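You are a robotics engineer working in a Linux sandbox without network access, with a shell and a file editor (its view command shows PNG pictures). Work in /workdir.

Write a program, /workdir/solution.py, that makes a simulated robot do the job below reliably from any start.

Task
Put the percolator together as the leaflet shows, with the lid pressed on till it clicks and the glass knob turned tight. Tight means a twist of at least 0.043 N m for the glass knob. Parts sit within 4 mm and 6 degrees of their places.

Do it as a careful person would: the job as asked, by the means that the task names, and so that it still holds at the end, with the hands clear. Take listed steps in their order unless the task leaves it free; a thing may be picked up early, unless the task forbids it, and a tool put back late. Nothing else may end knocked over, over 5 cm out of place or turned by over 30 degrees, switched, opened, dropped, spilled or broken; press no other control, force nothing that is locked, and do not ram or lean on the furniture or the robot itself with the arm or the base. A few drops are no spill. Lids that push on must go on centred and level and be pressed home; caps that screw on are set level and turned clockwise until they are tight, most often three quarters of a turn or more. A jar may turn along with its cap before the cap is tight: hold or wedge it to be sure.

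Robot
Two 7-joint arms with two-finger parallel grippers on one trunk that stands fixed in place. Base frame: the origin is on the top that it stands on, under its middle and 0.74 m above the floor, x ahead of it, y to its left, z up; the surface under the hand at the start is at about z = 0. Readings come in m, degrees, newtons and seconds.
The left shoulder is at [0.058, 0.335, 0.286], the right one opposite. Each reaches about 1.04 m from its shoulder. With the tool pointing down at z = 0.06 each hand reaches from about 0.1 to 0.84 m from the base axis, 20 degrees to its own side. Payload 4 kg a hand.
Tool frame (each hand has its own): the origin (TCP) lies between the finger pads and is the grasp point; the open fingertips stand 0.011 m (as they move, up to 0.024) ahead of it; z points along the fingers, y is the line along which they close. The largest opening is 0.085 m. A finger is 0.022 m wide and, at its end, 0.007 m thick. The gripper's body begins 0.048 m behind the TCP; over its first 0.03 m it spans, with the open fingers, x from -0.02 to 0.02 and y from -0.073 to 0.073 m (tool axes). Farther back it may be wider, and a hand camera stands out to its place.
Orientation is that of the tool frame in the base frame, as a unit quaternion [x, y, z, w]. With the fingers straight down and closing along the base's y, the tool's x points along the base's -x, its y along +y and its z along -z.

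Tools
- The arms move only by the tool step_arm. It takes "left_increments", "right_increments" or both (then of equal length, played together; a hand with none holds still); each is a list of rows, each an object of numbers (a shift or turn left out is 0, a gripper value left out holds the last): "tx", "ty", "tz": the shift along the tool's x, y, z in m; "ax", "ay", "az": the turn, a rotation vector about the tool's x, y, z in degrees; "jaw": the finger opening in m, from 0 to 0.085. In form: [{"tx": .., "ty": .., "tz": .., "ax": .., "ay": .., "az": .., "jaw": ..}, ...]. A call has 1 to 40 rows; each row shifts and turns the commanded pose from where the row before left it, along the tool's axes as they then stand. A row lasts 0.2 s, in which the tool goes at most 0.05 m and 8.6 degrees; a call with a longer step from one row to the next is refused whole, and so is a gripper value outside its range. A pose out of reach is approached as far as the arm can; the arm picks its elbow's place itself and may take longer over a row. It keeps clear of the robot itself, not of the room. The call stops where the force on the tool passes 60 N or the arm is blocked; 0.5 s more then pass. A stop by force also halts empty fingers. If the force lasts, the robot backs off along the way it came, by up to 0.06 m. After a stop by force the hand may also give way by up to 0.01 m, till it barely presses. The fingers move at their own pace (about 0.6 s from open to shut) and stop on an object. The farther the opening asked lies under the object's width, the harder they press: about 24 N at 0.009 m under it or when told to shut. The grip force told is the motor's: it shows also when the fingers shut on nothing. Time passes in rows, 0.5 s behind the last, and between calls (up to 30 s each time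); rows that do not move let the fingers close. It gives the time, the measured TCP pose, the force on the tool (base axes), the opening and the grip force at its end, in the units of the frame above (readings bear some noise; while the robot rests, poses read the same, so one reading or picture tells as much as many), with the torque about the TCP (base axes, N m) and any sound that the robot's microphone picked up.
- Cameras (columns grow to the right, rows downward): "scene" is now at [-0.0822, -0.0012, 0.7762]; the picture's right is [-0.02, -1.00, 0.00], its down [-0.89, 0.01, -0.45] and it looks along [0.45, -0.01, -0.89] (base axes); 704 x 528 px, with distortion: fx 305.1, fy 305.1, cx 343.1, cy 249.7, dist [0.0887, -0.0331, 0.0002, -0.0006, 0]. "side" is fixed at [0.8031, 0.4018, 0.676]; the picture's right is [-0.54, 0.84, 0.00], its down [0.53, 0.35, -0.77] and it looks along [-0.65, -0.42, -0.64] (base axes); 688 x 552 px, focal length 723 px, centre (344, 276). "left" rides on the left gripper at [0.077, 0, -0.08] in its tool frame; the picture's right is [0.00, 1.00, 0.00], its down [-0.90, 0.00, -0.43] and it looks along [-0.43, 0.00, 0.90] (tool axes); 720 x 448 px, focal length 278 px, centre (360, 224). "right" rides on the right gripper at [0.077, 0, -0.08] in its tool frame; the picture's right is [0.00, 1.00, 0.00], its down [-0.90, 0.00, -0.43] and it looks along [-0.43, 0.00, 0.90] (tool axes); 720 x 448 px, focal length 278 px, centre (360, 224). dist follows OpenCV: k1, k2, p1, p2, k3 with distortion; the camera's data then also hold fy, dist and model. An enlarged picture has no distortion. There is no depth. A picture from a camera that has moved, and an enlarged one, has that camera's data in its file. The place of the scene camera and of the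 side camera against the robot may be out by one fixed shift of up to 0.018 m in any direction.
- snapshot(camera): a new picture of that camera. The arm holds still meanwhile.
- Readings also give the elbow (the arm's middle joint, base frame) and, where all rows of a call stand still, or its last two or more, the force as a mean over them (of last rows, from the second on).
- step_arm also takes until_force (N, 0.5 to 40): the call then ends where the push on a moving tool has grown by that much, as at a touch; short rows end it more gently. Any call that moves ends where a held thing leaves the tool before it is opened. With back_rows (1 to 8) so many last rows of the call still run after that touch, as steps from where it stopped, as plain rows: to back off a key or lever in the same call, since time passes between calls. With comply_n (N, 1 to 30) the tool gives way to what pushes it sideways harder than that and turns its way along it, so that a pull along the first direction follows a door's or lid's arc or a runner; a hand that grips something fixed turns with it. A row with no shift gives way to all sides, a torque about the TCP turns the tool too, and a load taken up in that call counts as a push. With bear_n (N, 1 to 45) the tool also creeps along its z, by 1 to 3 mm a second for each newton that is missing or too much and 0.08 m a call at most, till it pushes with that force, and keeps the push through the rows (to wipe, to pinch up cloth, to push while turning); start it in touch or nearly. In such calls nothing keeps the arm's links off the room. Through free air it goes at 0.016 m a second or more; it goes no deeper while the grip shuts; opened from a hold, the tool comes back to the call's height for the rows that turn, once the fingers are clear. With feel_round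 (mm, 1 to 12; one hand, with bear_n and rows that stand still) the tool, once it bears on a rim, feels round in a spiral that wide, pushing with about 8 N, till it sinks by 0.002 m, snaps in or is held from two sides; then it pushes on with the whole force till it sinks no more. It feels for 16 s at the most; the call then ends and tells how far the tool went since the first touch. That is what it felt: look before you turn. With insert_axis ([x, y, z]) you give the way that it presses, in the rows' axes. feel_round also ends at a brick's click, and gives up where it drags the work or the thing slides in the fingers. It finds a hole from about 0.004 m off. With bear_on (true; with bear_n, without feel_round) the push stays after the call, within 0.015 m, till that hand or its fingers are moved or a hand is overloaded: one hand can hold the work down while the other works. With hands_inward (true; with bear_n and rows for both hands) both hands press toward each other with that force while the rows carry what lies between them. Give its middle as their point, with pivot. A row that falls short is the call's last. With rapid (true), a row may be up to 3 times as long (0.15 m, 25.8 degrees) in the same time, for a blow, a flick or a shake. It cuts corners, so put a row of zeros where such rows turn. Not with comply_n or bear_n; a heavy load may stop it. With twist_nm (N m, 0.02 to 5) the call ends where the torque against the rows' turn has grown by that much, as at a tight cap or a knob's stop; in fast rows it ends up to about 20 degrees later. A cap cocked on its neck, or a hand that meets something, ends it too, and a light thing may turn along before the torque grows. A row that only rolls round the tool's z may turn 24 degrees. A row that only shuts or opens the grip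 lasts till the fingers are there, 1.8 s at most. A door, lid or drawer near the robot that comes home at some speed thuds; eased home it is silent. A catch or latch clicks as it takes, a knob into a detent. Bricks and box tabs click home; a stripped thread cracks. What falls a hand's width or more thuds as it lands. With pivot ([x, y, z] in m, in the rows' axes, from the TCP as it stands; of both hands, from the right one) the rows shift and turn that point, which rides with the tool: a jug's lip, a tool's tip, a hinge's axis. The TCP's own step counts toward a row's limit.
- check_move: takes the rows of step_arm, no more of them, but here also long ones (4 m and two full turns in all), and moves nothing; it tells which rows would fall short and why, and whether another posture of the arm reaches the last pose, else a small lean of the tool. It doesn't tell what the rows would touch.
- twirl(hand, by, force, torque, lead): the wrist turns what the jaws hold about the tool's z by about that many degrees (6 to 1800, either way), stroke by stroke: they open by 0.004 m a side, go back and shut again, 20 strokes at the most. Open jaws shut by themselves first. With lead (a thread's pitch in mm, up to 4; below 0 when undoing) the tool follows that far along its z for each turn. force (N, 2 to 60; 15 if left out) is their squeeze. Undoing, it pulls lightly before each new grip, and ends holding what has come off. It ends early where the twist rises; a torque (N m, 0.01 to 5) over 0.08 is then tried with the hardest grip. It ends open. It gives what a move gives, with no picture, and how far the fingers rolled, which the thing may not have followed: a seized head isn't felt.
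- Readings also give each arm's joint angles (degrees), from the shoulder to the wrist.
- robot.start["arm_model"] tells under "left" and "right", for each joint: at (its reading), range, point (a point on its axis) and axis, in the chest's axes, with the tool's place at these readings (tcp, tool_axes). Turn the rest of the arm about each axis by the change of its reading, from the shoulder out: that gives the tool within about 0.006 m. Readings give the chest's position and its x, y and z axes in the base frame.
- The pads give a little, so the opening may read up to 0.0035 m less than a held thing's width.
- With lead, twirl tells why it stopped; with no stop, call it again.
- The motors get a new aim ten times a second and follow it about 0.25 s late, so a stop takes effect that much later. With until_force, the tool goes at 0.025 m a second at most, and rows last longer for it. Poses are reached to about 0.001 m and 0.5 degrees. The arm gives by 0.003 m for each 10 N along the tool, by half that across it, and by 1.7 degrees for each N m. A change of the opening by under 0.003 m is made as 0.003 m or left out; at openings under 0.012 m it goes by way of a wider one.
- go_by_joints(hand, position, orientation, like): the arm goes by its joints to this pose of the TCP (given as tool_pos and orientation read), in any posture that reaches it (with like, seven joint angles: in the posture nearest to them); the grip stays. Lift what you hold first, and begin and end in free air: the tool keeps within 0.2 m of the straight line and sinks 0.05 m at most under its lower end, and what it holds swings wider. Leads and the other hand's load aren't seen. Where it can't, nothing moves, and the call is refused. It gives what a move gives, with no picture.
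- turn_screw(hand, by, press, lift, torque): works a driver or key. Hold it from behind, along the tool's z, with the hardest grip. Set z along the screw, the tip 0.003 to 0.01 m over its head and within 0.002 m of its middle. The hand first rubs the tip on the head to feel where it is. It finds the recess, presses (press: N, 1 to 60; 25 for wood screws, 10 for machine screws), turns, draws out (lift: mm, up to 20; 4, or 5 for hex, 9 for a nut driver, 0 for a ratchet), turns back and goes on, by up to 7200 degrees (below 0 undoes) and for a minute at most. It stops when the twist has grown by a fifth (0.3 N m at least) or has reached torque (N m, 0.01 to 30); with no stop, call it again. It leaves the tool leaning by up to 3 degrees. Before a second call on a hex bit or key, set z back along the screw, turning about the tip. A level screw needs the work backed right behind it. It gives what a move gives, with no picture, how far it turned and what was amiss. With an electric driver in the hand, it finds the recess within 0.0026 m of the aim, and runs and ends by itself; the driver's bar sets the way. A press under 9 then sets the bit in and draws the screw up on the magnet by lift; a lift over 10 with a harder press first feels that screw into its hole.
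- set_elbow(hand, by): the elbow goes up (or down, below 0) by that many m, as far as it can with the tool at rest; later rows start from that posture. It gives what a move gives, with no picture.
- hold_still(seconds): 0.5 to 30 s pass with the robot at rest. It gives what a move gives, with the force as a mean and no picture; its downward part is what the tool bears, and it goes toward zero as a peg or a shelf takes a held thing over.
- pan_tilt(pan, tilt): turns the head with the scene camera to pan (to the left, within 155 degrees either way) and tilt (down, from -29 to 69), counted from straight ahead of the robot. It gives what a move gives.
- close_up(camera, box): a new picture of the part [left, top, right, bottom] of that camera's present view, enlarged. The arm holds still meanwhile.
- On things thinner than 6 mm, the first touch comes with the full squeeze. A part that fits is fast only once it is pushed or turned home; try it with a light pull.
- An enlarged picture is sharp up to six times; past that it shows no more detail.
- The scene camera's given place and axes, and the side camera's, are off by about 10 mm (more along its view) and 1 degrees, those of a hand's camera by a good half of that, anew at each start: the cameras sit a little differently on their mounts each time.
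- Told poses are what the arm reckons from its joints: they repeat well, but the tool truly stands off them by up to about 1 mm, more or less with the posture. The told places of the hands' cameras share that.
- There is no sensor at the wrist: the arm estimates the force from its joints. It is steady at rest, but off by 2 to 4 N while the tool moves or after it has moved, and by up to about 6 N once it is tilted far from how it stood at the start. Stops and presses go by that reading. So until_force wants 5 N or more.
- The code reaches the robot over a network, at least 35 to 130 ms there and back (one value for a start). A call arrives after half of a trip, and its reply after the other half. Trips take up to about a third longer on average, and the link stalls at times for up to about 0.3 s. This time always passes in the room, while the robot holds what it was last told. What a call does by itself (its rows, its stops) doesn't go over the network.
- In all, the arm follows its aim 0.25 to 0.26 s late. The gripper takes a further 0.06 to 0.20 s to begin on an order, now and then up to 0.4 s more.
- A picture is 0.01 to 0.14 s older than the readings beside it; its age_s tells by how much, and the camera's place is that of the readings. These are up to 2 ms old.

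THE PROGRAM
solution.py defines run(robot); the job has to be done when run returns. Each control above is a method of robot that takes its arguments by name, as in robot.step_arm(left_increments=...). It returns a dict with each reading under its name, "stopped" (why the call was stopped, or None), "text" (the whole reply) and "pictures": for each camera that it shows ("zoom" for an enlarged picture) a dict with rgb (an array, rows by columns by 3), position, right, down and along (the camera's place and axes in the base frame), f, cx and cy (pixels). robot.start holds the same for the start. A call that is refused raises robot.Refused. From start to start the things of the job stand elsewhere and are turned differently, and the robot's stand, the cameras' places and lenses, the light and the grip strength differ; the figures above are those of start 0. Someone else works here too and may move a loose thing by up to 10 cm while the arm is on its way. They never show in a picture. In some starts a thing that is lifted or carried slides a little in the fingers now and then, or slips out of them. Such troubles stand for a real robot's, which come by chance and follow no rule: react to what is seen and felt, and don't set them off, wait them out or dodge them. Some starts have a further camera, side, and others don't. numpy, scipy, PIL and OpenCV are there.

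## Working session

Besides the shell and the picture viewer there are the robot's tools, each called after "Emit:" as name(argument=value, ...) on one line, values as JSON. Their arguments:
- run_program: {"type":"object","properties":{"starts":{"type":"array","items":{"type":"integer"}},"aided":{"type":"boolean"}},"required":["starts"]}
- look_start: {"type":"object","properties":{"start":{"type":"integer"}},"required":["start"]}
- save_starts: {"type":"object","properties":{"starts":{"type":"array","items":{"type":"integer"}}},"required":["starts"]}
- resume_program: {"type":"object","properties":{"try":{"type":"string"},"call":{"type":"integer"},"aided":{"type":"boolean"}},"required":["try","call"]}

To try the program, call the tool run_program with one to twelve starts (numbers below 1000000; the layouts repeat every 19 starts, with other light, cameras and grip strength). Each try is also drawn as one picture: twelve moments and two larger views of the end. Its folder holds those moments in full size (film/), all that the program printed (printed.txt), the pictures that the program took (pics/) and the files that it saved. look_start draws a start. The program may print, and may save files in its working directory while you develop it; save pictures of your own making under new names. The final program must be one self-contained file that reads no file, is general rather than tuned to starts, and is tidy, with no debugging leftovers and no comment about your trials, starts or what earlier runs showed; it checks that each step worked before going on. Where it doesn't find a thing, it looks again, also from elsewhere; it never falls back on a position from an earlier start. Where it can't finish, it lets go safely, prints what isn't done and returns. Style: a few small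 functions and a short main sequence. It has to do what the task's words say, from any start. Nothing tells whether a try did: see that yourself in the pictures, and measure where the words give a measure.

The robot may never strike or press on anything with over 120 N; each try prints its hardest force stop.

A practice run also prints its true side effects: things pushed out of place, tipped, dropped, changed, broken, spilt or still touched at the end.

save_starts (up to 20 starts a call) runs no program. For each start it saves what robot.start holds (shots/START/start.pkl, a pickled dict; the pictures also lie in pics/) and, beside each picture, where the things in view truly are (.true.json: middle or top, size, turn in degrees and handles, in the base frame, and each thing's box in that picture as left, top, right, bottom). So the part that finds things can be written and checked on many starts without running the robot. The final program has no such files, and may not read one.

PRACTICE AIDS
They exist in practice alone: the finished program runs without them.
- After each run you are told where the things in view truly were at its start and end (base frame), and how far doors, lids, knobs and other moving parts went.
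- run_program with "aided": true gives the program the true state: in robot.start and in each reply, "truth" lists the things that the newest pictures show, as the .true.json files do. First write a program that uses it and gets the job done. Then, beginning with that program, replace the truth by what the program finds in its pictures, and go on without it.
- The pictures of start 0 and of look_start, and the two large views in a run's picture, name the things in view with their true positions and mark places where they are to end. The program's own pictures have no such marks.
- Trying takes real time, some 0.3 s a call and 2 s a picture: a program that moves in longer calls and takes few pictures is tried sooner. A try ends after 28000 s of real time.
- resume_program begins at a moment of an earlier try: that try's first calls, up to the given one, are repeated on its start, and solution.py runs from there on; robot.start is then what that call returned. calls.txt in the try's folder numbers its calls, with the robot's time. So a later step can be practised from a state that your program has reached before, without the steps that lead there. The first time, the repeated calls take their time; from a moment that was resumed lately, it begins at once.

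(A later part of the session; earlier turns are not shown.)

View /workdir/w/a.png

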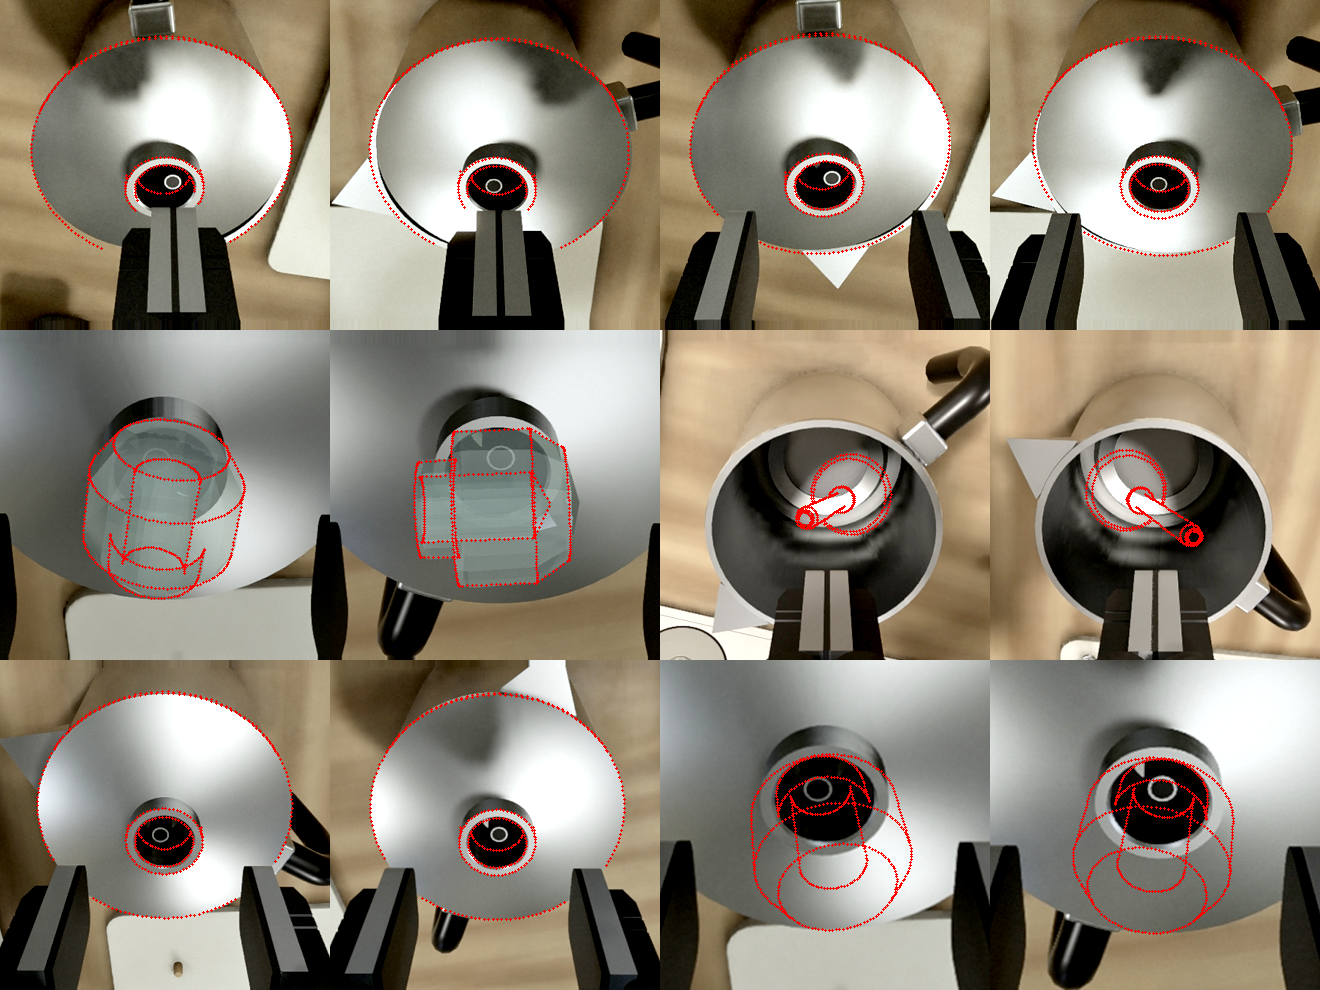

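```bash
cd /workdir && wc -l src/*.py && cat src/f_task.py
```

```text
  226 src/a_shapes.py
  230 src/b_vision.py
  178 src/c_search.py
  207 src/d_arm.py
  176 src/e_plan.py
  424 src/f_task.py
 1441 total


# ---------------------------------------------------------------- the job

TILES = list(product((0.28, 0.68), (0.33, 0, -0.33)))  # the middles of the scene camera's close-ups


class Bench:
    """The robot, and what it knows of the things before it."""

    def __init__(self, robot):
        self.robot = robot
        self.arms = [Arm(robot, 'left', 1), Arm(robot, 'right', -1)]
        self.things = {}  # where each thing on the table was last seen
        self.done = []  # the parts that are in the pot
        self.fallen = set()  # the parts that have gone astray, and so may lie in any way
        self.places = []  # where a part could be set down
        self.mistaken = []  # places where a closer look did not bear out a match
        self.drift = np.zeros(3)  # the error of the scene camera's place
        self.scene = self.plan = None

    def seat(self, name):
        return Thing(name, pose(self.things['pot'].foot + UP * PARTS[name].seat))

    def stack(self):
        return [self.things['pot'], *map(self.seat, self.done)]

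    def clicked(self):
        return any(arm.clicked for arm in self.arms)

    def others(self, *but):
        return [thing for name, thing in self.things.items() if name not in but]

    def spread(self):
        """The outline of all that is known to stand on the table."""
        points = np.vstack([arm.shoulder for arm in self.arms] + [thing.points() for thing in self.others()])
        return cv2.convexHull(np.float32(points[:, :2]).copy())

    def obstacles(self, arm, *but):
        robot = [post(0, 0, 0.06, 0, 0.7)] + [post(*other.shoulder[:2], 0.07, 0, 0.35) for other in self.arms]
        robot += [post(*other.home[:2, 3], 0.08, 0.34, 0.7) for other in self.arms if other is not arm]
        parts = self.stack()[1:] if 'pot' in self.things and 'pot' not in but else []
        return np.vstack(robot + [thing.points() for thing in self.others(*but) + parts])

    def park(self, *but):
        for arm in self.arms:
            if arm not in but:
                arm.park(self.obstacles(arm))

    def travel(self, arm, goal):
        self.park(arm)
        arm.travel(goal, self.obstacles(arm))

    # ------------------------------------------------------------ looking

    def scene_view(self, point, radius):
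        picture = close_up(self.robot, 'scene', self.scene, np.array(point), radius)
        return View({**picture, 'position': picture['position'] + self.drift})

    def hand_views(self):
        """Close-ups from the hands, high over one part of the table after another."""
        for (x, y), arm in product(((0.3, 0.1), (0.3, 0.35), (0.55, 0.35), (0.55, 0.1)), self.arms):
            if not arm.held:
                self.travel(arm, tool_pose((x, y * arm.side, 0.36)))
                yield [(arm.look(centre, 0.12), centre, 0.1) for centre in grid((x, y * arm.side), 0.09, 0.18)]

    def doubt(self, place):
        """What speaks against a match here: the place may be off the table, is taken, or has misled before."""
        taken = any(norm((place - other.middle)[:2]) < other.radius for other in self.others('leaflet', 'fittings'))
        misled = sum(norm(place - other) < 0.02 for other in self.mistaken)
        return 2 * max(0, outside(self.spread(), place) - 0.18) + 0.3 * taken + 0.2 * misled

    def pick_out(self, name, sights, fallen):
        """The best match for a thing in these views, away from what is known to be something else."""
        found = best(Thing(name, thing.at, thing.match - self.doubt(thing.middle)) for view, centre, span in sights
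                     for thing in find(view.cover(self.others()), name, centre, span, fallen))
        return found if seen(found) else None

    def survey(self, names, wanted):
        """Looks for the named things with the scene camera, and goes on with the hands' for the one that is wanted."""
        self.park(*(arm for arm in self.arms if arm.held))
        sights = [(self.scene_view((*centre, 0), 0.2), centre, 0.2) for centre in TILES]
        views = [view for view, *_ in sights]
        known, self.things = self.things, {thing.name: thing for thing in self.others(*names)}
        self.things['leaflet'] = find_leaflet(self.scene_view((0.4, 0, 0), 1), views)
        if self.plan:
            self.fallen.add(wanted)
        for name in names:
            found = self.pick_out(name, sights, name in self.fallen)
            if name == wanted and not found:
                found = next(filter(None, (self.pick_out(name, nearer, True) for nearer in self.hand_views())), None)
            if found and name == 'pot':
                self.set_pot(found, views, found.foot[2])
            elif found:
                self.things[name] = found
        self.places = bare_places(views, self.spread())
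        if wanted not in self.things:
            self.things, self.mistaken = known, []
            raise Trouble(f'the {wanted} is nowhere to be seen')

    def facing(self):
        return heading(self.things['fittings'].at[:, 0]) if 'fittings' in self.things else None

    def set_pot(self, seen, views, floor=0.):
        self.things['pot'] = Thing('pot', pose((*seen.foot[:2], floor)))
        self.things['fittings'] = find_fittings(views, self.things['pot'], self.stack()[1:], self.facing())

    def follow_pot(self, view, span, *wider):
        """Finds the pot again, by its rim or its lid. Tells how far it has moved, or None if it isn't seen."""
        pot = self.things['pot']
        marks = [pot] * ('lid' not in self.done) + [self.seat('lid')] * ('spreader' in self.done)
        found = best(fit(thing, [view], (5, 5, 0.5, 0, 0, 0), 0.0015, 0.006) for mark in marks
                     for thing in search(view, mark.name, mark.foot, span, [(0, mark.middle[2] - 0.004)]))
        if seen(found):
            self.set_pot(found, [view, *wider])
            return norm(found.foot[:2] - pot.foot[:2])

    def calibrate(self, arm):
        """Finds how the hand's camera sits on its mount, from where the pot shows when seen from five sides."""
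        sights, arm.mount = [], np.eye(4)
        for turn, offset in ((0, (0, 0, 0.17)), (100, (0, 0.04, 0.09)), (0, (-0.06, 0, 0.08)), (-100, (0, -0.04, 0.09)),
                             (0, (0.02, 0, 0.08))):
            pot = self.things['pot']
            yaw = heading(pot.foot - arm.shoulder) + turn + np.random.uniform(-10, 10)  # A second go gets other views.
            self.travel(arm, tool_pose(carry(pose(pot.top, yaw), offset), yaw))
            if not sights:
                pot = find_pot(arm.look(pot.top, 0.18), pot.foot, 0.13) or pot
            view = arm.look(pot.top, 0.085)
            found = find_pot(view, pot.foot, 0.04)
            if not seen(found):
                raise Trouble('the pot is not where it was')
            self.things['pot'] = Thing('pot', pose((*found.top[:2], 0)))
            sights.append((view.told, carry(view.to_camera, found.top)))

        def misses(guess):
            rim = [*guess[6:], found.height]
            found_at = np.array([carry(told @ nudge(guess[:6]), point) for told, point in sights])
            return np.r_[(found_at - rim).ravel(), 0.02 * guess[:6]]

        solved = least_squares(misses, [0] * 6 + [*pot.foot[:2]], x_scale=0.01, loss='soft_l1', f_scale=0.0005)
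        if abs(solved.fun).max() > 0.004:
            raise Trouble('the views of the pot do not agree')
        arm.mount = nudge(solved.x[:6])
        self.follow_pot(arm.look(self.things['pot'].top, 0.11), 0.02)

    def prepare(self):
        """Finds the pot, puts the three cameras right by it, and then finds the parts."""
        self.robot.pan_tilt(pan=0, tilt=58)
        self.scene = View(self.robot.snapshot(camera='scene')['pictures']['scene'])
        self.survey(['pot'], 'pot')
        for arm in self.arms:
            self.calibrate(arm)
        self.park()
        pot = self.things['pot']
        found = find_pot(self.scene_view(pot.middle, 0.13), pot.foot, 0.05)
        if seen(found):
            self.drift += pot.middle - found.middle
        self.survey(self.loose(), 'stem')

    def loose(self):
        """The parts that are not yet in the pot, those that are easiest to see first."""
        names = 'basket', 'lid', 'filter', 'spreader', 'stem', 'knob', 'spring'
        return [name for name in names if name not in self.done]

    def inspect(self, arm, name):
        """Finds the part again from above, with its neighbours, and returns a close view of it."""
        part = self.things.pop(name)
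        view, fallen = arm.look(part.middle, 0.16), part.tilt > 30 or name in self.fallen
        for other in self.others('leaflet', 'pot', 'fittings'):
            found = refit(other, [view], 0.003, 0.01)
            if found.match > 0.5:
                self.things[other.name] = found
        for guess in apart(find(view.cover(self.others()), name, part.middle, 0.12, fallen), 0.04, 3):
            view = arm.look(guess.middle, 1.3 * guess.size + 0.015).cover(self.others())
            found = best(find(view, name, guess.middle, 0.015, fallen))
            if seen(found):
                self.things[name] = found
                return view
        self.mistaken.append(part.middle)
        raise Trouble(f'the {name} is not where it was seen')

    def sight(self, arm, goal):
        """Brings the held part next to the pot's axis, and returns the point at which it has to enter."""
        for _ in range(4):
            entry = self.things['pot'].foot + UP * max(thing.top[2] for thing in self.stack())
            self.travel(arm, viewpoint(goal, arm.held, entry))
            view = arm.look(entry, 0.075).cover([arm.held.moved(arm.at)])
            moved = self.follow_pot(view, 0.03)
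            if moved is not None and moved < 0.008:
                break
            if moved is None:
                arm.go(raised(arm.at, 0.1))
                if self.follow_pot(arm.look(entry, 0.2).cover([arm.held.moved(arm.at)]), 0.13) is None:
                    self.survey(['pot'], 'pot')
        else:
            raise Trouble('the pot is not found again')
        arm.check_grip()
        onto = next(thing for thing in self.stack() if thing.name == PARTS[arm.held.name].onto)
        if onto.name == 'stem':
            view = arm.look(onto.top, 0.015).cover([arm.held.moved(arm.at)])
            onto = Thing('tip', pose(onto.top - UP * Thing('tip').height))
        onto = fit(onto, [view], (2, 2, 0.3, 0, 0, 0), 0.001, 0.004)
        return np.r_[onto.top[:2], entry[2]]

    def in_place(self, arm, name):
        """The part as two views into the pot show it, if it sits where it belongs."""
        views = []
        for turn in (-40, 40):
            pot = self.things['pot']
            yaw = heading(pot.foot - arm.shoulder) + turn
            self.travel(arm, tool_pose(carry(pose(pot.foot, yaw), (0.02, 0, 0.23)), yaw))
            if not views:
                self.follow_pot(arm.look(pot.top, 0.1), 0.03)
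            seat = self.seat(name)
            views.append(arm.look(seat.middle, seat.size + 0.012))
        rest = [thing for thing in self.stack() if thing.name != name]
        part = fit(seat, views, (2, 2, 3, 1, 1, 0), 0.0015, 0.004, rest)
        shown = np.mean([view.evidence(part, rest) for view in views]) > 0.35
        off = part.middle - seat.middle
        play = 1.7 if name == 'lid' and not self.clicked() else 1  # Till it is pressed home, the lid rides on the rim.
        return part if shown and max(norm(off[:2]), abs(off[2])) < 0.004 * play and part.tilt < 5 * play else None

    # ------------------------------------------------------------ handling

    def choose(self, name, aims):
        """The easiest plan that is within reach all the way. A part that can't be brought onward is set aside."""
        for wanted in [aims] * 3 + [ASIDE] * 2:
            planner = Planner(name, self.arms, self.stack(), self.places, self.obstacles)
            plan = planner.easiest(self.things[name], wanted) or planner.easiest(self.things[name], ASIDE)
            if not plan:
                return None
            arm, grasp, goal = plan.arm, plan.grasp, plan.goal
            self.park(arm)
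            over = arm.above(grasp)
            if arm.reaches([arm.above(arm.at), hover(arm, grasp), over, grasp, over, arm.above(goal), goal]):
                return plan
            arm.tried += [grasp, goal]

    def grip(self, arm, part, band, grasp):
        arm.move(raised(grasp, 0.02))
        arm.lower(grasp)
        if arm.at[2, 3] > grasp[2, 3] + 0.004:
            raise Trouble(f'the fingers met something beside the {part.name}')
        arm.jaw(0)
        if abs(arm.opening - band.width) > 0.003:
            raise Trouble(f'the fingers missed the {part.name}')
        arm.held = part.moved(inv(arm.at))

    def pick(self, name, aims):
        """Takes the part up, after a look from above and another from close by. Returns the plan, if there is one."""
        plan = self.choose(name, aims)
        for _ in range(3):
            place = self.things[name].middle
            arm = plan.arm if plan else min(self.arms, key=lambda arm: abs(norm(place - arm.shoulder) - 0.45))
            with suppress(OutOfReach):
                self.travel(arm, hover(arm, plan.grasp if plan else tool_pose(place, heading(place - arm.shoulder))))
            view = self.inspect(arm, name)
            plan = self.choose(name, aims)
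            if not plan:
                return None
            if plan.arm is arm and norm(self.things[name].middle - place) < 0.04:
                break
        arm = plan.arm
        arm.tried.append(plan.grasp)
        arm.jaw(gape(plan.band))
        self.travel(arm, raised(plan.grasp, 0.045))
        closer = arm.look(plan.part.middle, 1.3 * plan.part.size + 0.005).cover(self.others(name))
        part = refit(plan.part, [view, closer], 0.0015, 0.004)
        if not seen(refit(part, [closer], 0.0006, 0.001)):
            raise Trouble(f'the {name} has moved')
        self.plan = plan._replace(part=part, grasp=part.at @ inv(plan.part.at) @ plan.grasp)
        self.grip(arm, part, plan.band, self.plan.grasp)
        arm.tried.append(plan.goal)
        del self.things[name]
        return self.plan

    def let_go(self, arm):
        arm.jaw(arm.opening + 0.01)
        arm.go(raised(arm.at, max(0.05, 0.2 - arm.at[2, 3])))

    def set_down(self, arm, goal):
        self.travel(arm, raised(goal, 0.03))
        arm.lower(raised(goal, -0.008))
        self.things[arm.held.name] = arm.held.moved(arm.at)
        self.let_go(arm)

    def insert(self, arm, goal):
        """Lowers the held part to its seat. Where it catches, it is lifted, sighted anew and tried a little aside."""
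        name, end = arm.held.name, self.plan.part.moved(goal @ inv(self.plan.grasp)).foot[2]
        for aside in ((0, 0), (1.3, 0), (-1.3, 0), (0, 1.2), (0, -1.2), (2.8, 0), (-2.8, 0)):
            entry, aside = self.sight(arm, goal), goal[:3, :2] @ aside * [0.001, 0.001, 0]
            for height in (0.025, 0.014, 0.005):
                arm.move(aligned(goal, arm.held, entry + aside + UP * height))
            # The basket's long tube takes the stem along, back to the middle of the pot.
            middle = self.things['pot'].foot if name == 'basket' else entry
            arm.lower(aligned(goal, arm.held, np.r_[middle[:2], end - 0.002] + aside))
            if arm.held.moved(arm.at).foot[2] < end + PARTS[name].short:
                return self.let_go(arm)
        raise Trouble(f'the {name} does not go in')

    def clear_way(self, name):
        """Takes up a part that crowds this one. Failing that, a finger may brush the leaflet, which slides easily."""
        part, leaflet = self.things[name], self.things['leaflet']
        gaps = [(other.distance(part.points()).min(), other.name) for other in self.others(name) if other.name in PARTS]
        for gap, other in sorted(gaps):
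            if gap < 0.07 and (plan := self.pick(other, ASIDE)):
                return plan
        self.things['leaflet'] = leaflet.moved(pose(0.012 * unit((leaflet.foot - part.middle) * [1, 1, 0])))
        if self.choose(name, ONWARD) and (plan := self.pick(name, ONWARD)):
            return plan
        self.mistaken.append(self.things.pop(name).middle)
        raise Trouble(f'no hand can take the {name} as it lies')

    def bring(self, name):
        """Takes the part to the pot, after setting it upright or within easier reach where that is needed."""
        for _ in range(6):
            plan = self.pick(name, ONWARD) or self.clear_way(name)
            if plan.aim == 'into pot':
                return self.insert(plan.arm, plan.goal)
            self.set_down(plan.arm, plan.goal)
            self.park()
        raise Trouble(f'the {name} does not stand up')

    def put_in(self, name):
        taken = name not in self.things and self.plan and self.plan.part.name == name
        if not (taken and self.in_place(self.plan.arm, name)):
            if name not in self.things:
                self.survey(self.loose(), name)
            self.bring(name)
            if not self.in_place(self.plan.arm, name):
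                raise Trouble(f'the {name} is not seen in its place')
        self.done.append(name)
        self.mistaken = []
        for arm in self.arms:
            arm.tried = []

    def regrip(self, name, turn):
        """Grips the topmost part from straight above, the hand turned by so much from its middle position."""
        top = self.seat(name).top
        arm = min(self.arms, key=lambda arm: arm.strain(tool_pose(top, heading(top - arm.shoulder)))
                  + (arm is not self.plan.arm))
        part = self.in_place(arm, name)
        if not part:
            raise Trouble(f'the {name} is not seen in its place')
        part = Thing(name, pose((*part.middle[:2], self.seat(name).foot[2]), heading(part.foot - arm.shoulder) + turn))
        band = BANDS[name][0]
        arm.jaw(gape(band))
        self.travel(arm, raised(grasp_on(part, band, 0), 0.04))
        self.grip(arm, part, band, grasp_on(part, band, 0))
        arm.held = None
        return arm, part, band

    def press_lid(self):
        arm = self.regrip('lid', 0)[0]
        for force in (30, 45, 45):
            arm.step([{}] * 12, bear_n=force)
            if self.clicked():
                return self.let_go(arm)
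        raise Trouble('the lid does not click')

    def pot_facing(self, arm):
        """How the pot is turned. The hand on the knob hides its one side from either camera, so both are asked."""
        top = self.things['pot'].top
        self.follow_pot(arm.look(top, 0.12), 0.01, self.scene_view(top, 0.12).cover([Hand(arm.at, arm.opening)]))
        return self.facing()

    def tighten_knob(self):
        """Turns the knob till the pot, pressed onto the table, turns along. That takes well over the twist asked."""
        arm, knob, band = self.regrip('knob', 72)
        grasp, before = grasp_on(knob, band, 0), self.pot_facing(arm)
        for stroke in range(1, 49):
            arm.step([{'az': 6}] * 3, bear_n=10)
            if wrap(before - self.pot_facing(arm)) > 6:
                self.let_go(arm)
                if not self.in_place(arm, 'knob') or wrap(before - self.pot_facing(arm)) < 4:
                    raise Trouble('the knob is not sure to be tight')
                return
            if stroke % 8 == 0:
                arm.jaw(gape(band))
                grasp[:2, 3] = self.things['pot'].foot[:2]
                arm.go(raised(grasp, 0.01))
                self.grip(arm, knob, band, grasp)
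                arm.held = None
        raise Trouble('the knob does not get tight')

    def recover(self):
        """Sets down whatever is held where it was taken from, notes where to look for what fell, and parks the arms."""
        for arm in self.arms:
            lost, arm.lost = arm.lost, None
            if lost and norm((lost.middle - self.things['pot'].foot)[:2]) > 0.07:
                self.things[lost.name] = Thing(lost.name, pose(lost.middle * [1, 1, 0]))
                self.fallen.add(lost.name)
            if arm.held:
                self.set_down(arm, self.plan.grasp)
            elif arm.at[2, 3] < 0.2:
                self.let_go(arm)
        self.park()


def attempt(bench, step):
    """Tells whether the step worked, at the first go or a later one."""
    for retry in range(12):
        try:
            if retry:
                bench.recover()
            step()
            return True
        except (Trouble, bench.robot.Refused) as trouble:
            print(trouble)
    return False


def run(robot):
    bench = Bench(robot)
    steps = [('find the pot and its parts', bench.prepare)]
    for name in PARTS:
        steps.append((f'put in the {name}', partial(bench.put_in, name)))
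        if name == 'lid':
            steps.append(('press the lid home', bench.press_lid))
    steps.append(('turn the knob tight', bench.tighten_knob))
    while steps and attempt(bench, steps[0][1]):
        steps.pop(0)
    attempt(bench, bench.recover)
    print('Not done: ' + ', '.join(title for title, _ in steps) if steps else 'The percolator is together.')
```

```bash
cd /workdir && cat src/c_search.py
```

```text
def apart(things, gap, count):
    """The best matches, leaving out those that repeat a better one."""
    kept = []
    for thing in sorted(things, key=lambda thing: -thing.match):
        if len(kept) < count and all(norm(thing.foot - old.foot) + norm(thing.top - old.top) > gap for old in kept):
            kept.append(thing)
    return kept


def rests(name, more={}):
    """The tilts at which a thing can lie still, each with the height of its middle."""
    section = shape(name)[0] - [0, Thing(name).height / 2]
    return [(tilt, (section @ [np.sin(a), -np.cos(a)]).max())
            for tilt in RESTS.get(name, [0]) + more.get(name, []) for a in [np.radians(tilt)]]


def grid(centre, span, step):
    steps = np.arange(-span, span + step / 2, step)
    return np.stack(np.meshgrid(steps + centre[0], steps + centre[1], 0), -1).reshape(-1, 3)


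def search(view, name, centre, span, tilts):
    """Candidates for a thing at one of these rests, within the span round the centre."""
    half = span / (int(span / (0.1 * view.eye[2])) + 1)  # Within a cell this small, the outline hardly changes.
    found = []
    for tilt, height in tilts:
        model = lying(name, UP * (0.004 + height), 0, tilt)
        grain = max(model.radius / 20 if model.lies else model.size / 25, view.pixel(np.r_[centre[:2], 0]))
        yaws = np.linspace(0, 360, int(2 * model.size / grain) if 1 < tilt < 179 else 1, endpoint=False)
        cells = [cell for cell in grid(centre, span - half, 2 * half)
                 if view.shows(grid(cell, half, half / 2) + UP * height).any()]
        shifts = grid((0, 0), half, 1.5 * grain)
        found += apart([thing for cell, yaw in product(cells, yaws)
                        for thing in scan(view, model.moved(pose(cell, yaw)), shifts, grain)], 6 * grain, 4)
    return found


def from_above(view, centre, span, step):
    """The picture as a map of the plane in which small parts lie, with the map's places and where they are in view."""
    places = grid(centre, span, step) + UP * 0.016
    places = places.reshape(round(len(places) ** .5), -1, 3)
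    pixels = view.project(places).astype(np.float32)
    top = cv2.remap(view.image, pixels, None, cv2.INTER_LINEAR, borderMode=cv2.BORDER_REPLICATE)
    return top, places, cv2.remap(view.open, pixels, None, cv2.INTER_NEAREST).astype(np.float32)


def greenness(image):
    return np.log(image + 0.05) @ np.float32([-0.7, 1, -0.3]) / 0.014


def spots(view, name, centre, span):
    """Places that are greener (the knob) or more glittering (the spring) than all round them, with a weight up to 1."""
    top, places, shown = from_above(view, centre, span + 0.03, 0.001)
    size = Thing(name).size * 1000
    cue = greenness(top) if name == 'knob' else np.sqrt(abs(cv2.cornerMinEigenVal(top.mean(2), 5))) / 0.06
    share = cv2.GaussianBlur(shown, (0, 0), 0.3 * size)
    cue = np.where(share > 0.5, cv2.GaussianBlur(cue * shown, (0, 0), 0.3 * size) / (share + 1e-6), -np.inf)
    around = np.sort([np.roll(cue, step[:2].astype(int), (0, 1)) for step in ring(1.4 * size, 0, 16)[0]], 0)[-2]
    cue = np.where((share > 0.7) & (around > -np.inf), cue - np.maximum(around, -100), 0)
    if name == 'knob':
        cue *= cv2.GaussianBlur(top[..., 1], (0, 0), 0.3 * size) > 0.75 * np.percentile(top[..., 1], 85)
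    peaks = (cue == cv2.dilate(cue, np.ones((25, 25)))) & (cue > 0.3)
    weights = np.minimum(cue[peaks], 1) ** (0.5 if name == 'knob' else 1)
    return [(weights[k], places[peaks][k]) for k in np.argsort(-cue[peaks])[:3]]


def silhouettes(view, name, spot):
    """For each rest of the knob or the spring, the poses that best cover the green or the glitter at the spot."""
    step = Thing(name).size / 20
    top, _, shown = from_above(view, spot, 40 * step, step)
    closed, opened = (cv2.morphologyEx(top.mean(2), way, np.ones((5, 5))) for way in (cv2.MORPH_CLOSE, cv2.MORPH_OPEN))
    cue = greenness(top) if name == 'knob' else np.sqrt(closed - opened)
    cue = cv2.GaussianBlur(np.where(shown, cue, np.median(cue)), (0, 0), 0.8)

    def covering(thing):
        mask = np.zeros((57, 57), np.float32)
        for piece in thing.pieces():
            shadow = view.eye + (piece - view.eye) * (spot[2] - view.eye[2]) / (piece[:, 2:] - view.eye[2])
            cv2.fillConvexPoly(mask, cv2.convexHull(np.int32(((shadow - spot)[:, :2] / step + 28) * 16)), 1, shift=4)
        _, match, _, (x, y) = cv2.minMaxLoc(cv2.matchTemplate(cue, mask, cv2.TM_CCOEFF_NORMED))
        return Thing(name, pose(((x - 12) * step, (y - 12) * step, 0)) @ thing.at, match)

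    for tilt, height in rests(name):
        yaws = [0] if tilt in (0, 180) else range(0, 360, 6) if name == 'knob' else range(0, 180, 10)
        found = [covering(lying(name, (*spot[:2], 0.004 + height), yaw, tilt)) for yaw in yaws]
        # The knob looks much alike from all sides. From close by, its edges are left to tell its heading.
        yield from found if name == 'knob' and view.pixel(spot) < 0.0004 else apart(found, 30 * step, 3)


def outside(spread, place):
    """How far a place lies outside the spread of points that are known to be over the table."""
    return max(0, -cv2.pointPolygonTest(spread, place[:2], True))


def bare_places(views, spread):
    """Places on the table, each with a cost that grows with the edges round it, the more so outside the spread."""
    def cost(place):
        view = min(views, key=lambda view: norm(view.project(place) - np.array(view.open.shape[::-1]) / 2))
        pixels = np.float32(view.project(grid(place, 0.04, 0.002))[None])
        contrast = np.percentile(norm(cv2.remap(view.field(2)[0], pixels, None, cv2.INTER_LINEAR), axis=2), 98) ** .5
        return 400 * contrast + (200 + 8000 * contrast) * outside(spread, place)

    places = [(cost(place), place) for place in grid((0.65, 0), 0.45, 0.05)]
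    return [(price + 30 * norm(place - [0.35, 0, 0]), place) for price, place in places if price < 45]


def refit(thing, views, reach, span):
    """The fit of a thing at rest. Only wide parts can lean on something, and only lying ones have a heading."""
    lean = 3 if thing.size > 0.03 and thing.name != 'pot' else 0
    return fit(thing, views, (5, 5, 5, lean, lean, 10 * thing.lies), reach, span)


def find(view, name, centre, span, fallen=False):
    """Matches for a thing within the span round the centre. Knob and spring are judged by their silhouettes too."""
    def fitted(thing):
        return refit(thing, [view], thing.size / 30, thing.size / 8)

    if name in ('knob', 'spring'):
        return [Thing(name, thing.at, weight * rough.match * max(thing.match, 0) ** .5)
                for weight, spot in spots(view, name, centre, span)
                for rough in silhouettes(view, name, spot) for thing in [fitted(rough)]]
    found = [fitted(thing) for thing in search(view, name, centre, span, rests(name)[:None if fallen else 1])]
    lengths = [len(thing.outline(view.eye, thing.size / 22)[0]) for thing in found]
    # A rest that accounts for fewer edges counts less.
    return [Thing(name, thing.at, thing.match * (length / max(lengths)) ** .5) for thing, length in zip(found, lengths)]


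def best(things):
    return max(things, key=lambda thing: thing.match, default=None)


def seen(thing):
    """Whether a match is good enough to go by."""
    return thing is not None and thing.match > (0.28 if thing.name == 'spring' else 0.35)


def find_fittings(views, pot, solids, yaw=None):
    """The pot's spout and handle, which tell how it is turned. A known yaw holds unless they show clearly."""
    def tried(other):
        thing = Thing('fittings', pose(pot.foot, other))
        marks = [(view, *view.marks(thing, [pot, *solids])[:2]) for view in views]
        met = sum(view.agreement(carry(thing.at, points), ways @ thing.at[:3, :3].T, 0.002)[0] * len(points)
                  for view, points, ways in marks if len(points))
        strange = yaw is not None and abs(wrap(other - yaw)) > 25
        return met / (1 + sum(len(mark[1]) for mark in marks)) ** .5 - 2 * strange

    clearness, rough = max((tried(other), other) for other in range(0, 360, 3))
    if clearness < 3 and yaw is not None:
        return Thing('fittings', pose(pot.foot, yaw))
    return fit(Thing('fittings', pose(pot.foot, rough)), views, (0, 0, 0, 0, 0, 3), 0.003, solids=[pot, *solids])


def find_pot(view, centre, span):
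    """The pot, when the camera's distance is in doubt. Many are tried, as one edge of the rim passes for the other."""
    rough = search(view, 'pot', centre, span, [(0, height) for height in np.arange(0.03, 0.1, 0.01)])
    pot = best(refit(thing, [view], 0.003, 0.01) for thing in apart(rough, 0.015, 5))
    return pot and best(fit(pot.moved(pose(share * (pot.top - view.eye))), [view], (5, 5, 10, 1, 1, 0), 0.0015, 0.003)
                        for share in np.linspace(-0.075, 0.075, 11))


def find_askew(views, seat, stack):
    """A part that has come down anyhow in or on the pot, matched by the edges that the stack alone would not show."""
    tilts = [0, 10, 20, 30, 45] + [tilt for tilt, _ in rests(seat.name)[1:] if seat.name == 'knob']
    heights = np.arange(seat.middle[2], seat.middle[2] + 0.01 if seat.name == 'stem' else 0.175, 0.012)
    rough = search(views[0], seat.name, seat.foot, 0.03, list(product(tilts, heights)))
    found = [fit(thing, views, (5, 5, 8, 6, 6, 6), 0.002, 0.008, stack) for thing in apart(rough, 0.01, 20)]
    return best(Thing(seat.name, thing.at, min(view.evidence(thing, stack) for view in views)) for thing in found)


def find_leaflet(wide, views):
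    """The leaflet is tried wherever its printed side would face the wide view."""
    found = [thing for yaw, z in product(range(-120, 121, 4), np.linspace(-0.04, 0.04, 5))
             for thing in scan(wide, Thing('leaflet', pose((0.5, 0, z), yaw)), grid((0, 0), 0.45, 0.01), 0.006)
             if angle(thing.at[:3, :3] @ [-0.86, 0, 0.5], wide.eye - thing.middle) < 70]
    rough = [fit(thing, [wide], (20, 20, 10, 0, 0, 5), 0.02) for thing in apart(found, 0.03, 10)]
    return best(fit(thing, views, (20, 20, 10, 1, 1, 3), 0.01) for thing in apart(rough, 0.01, 4))
```

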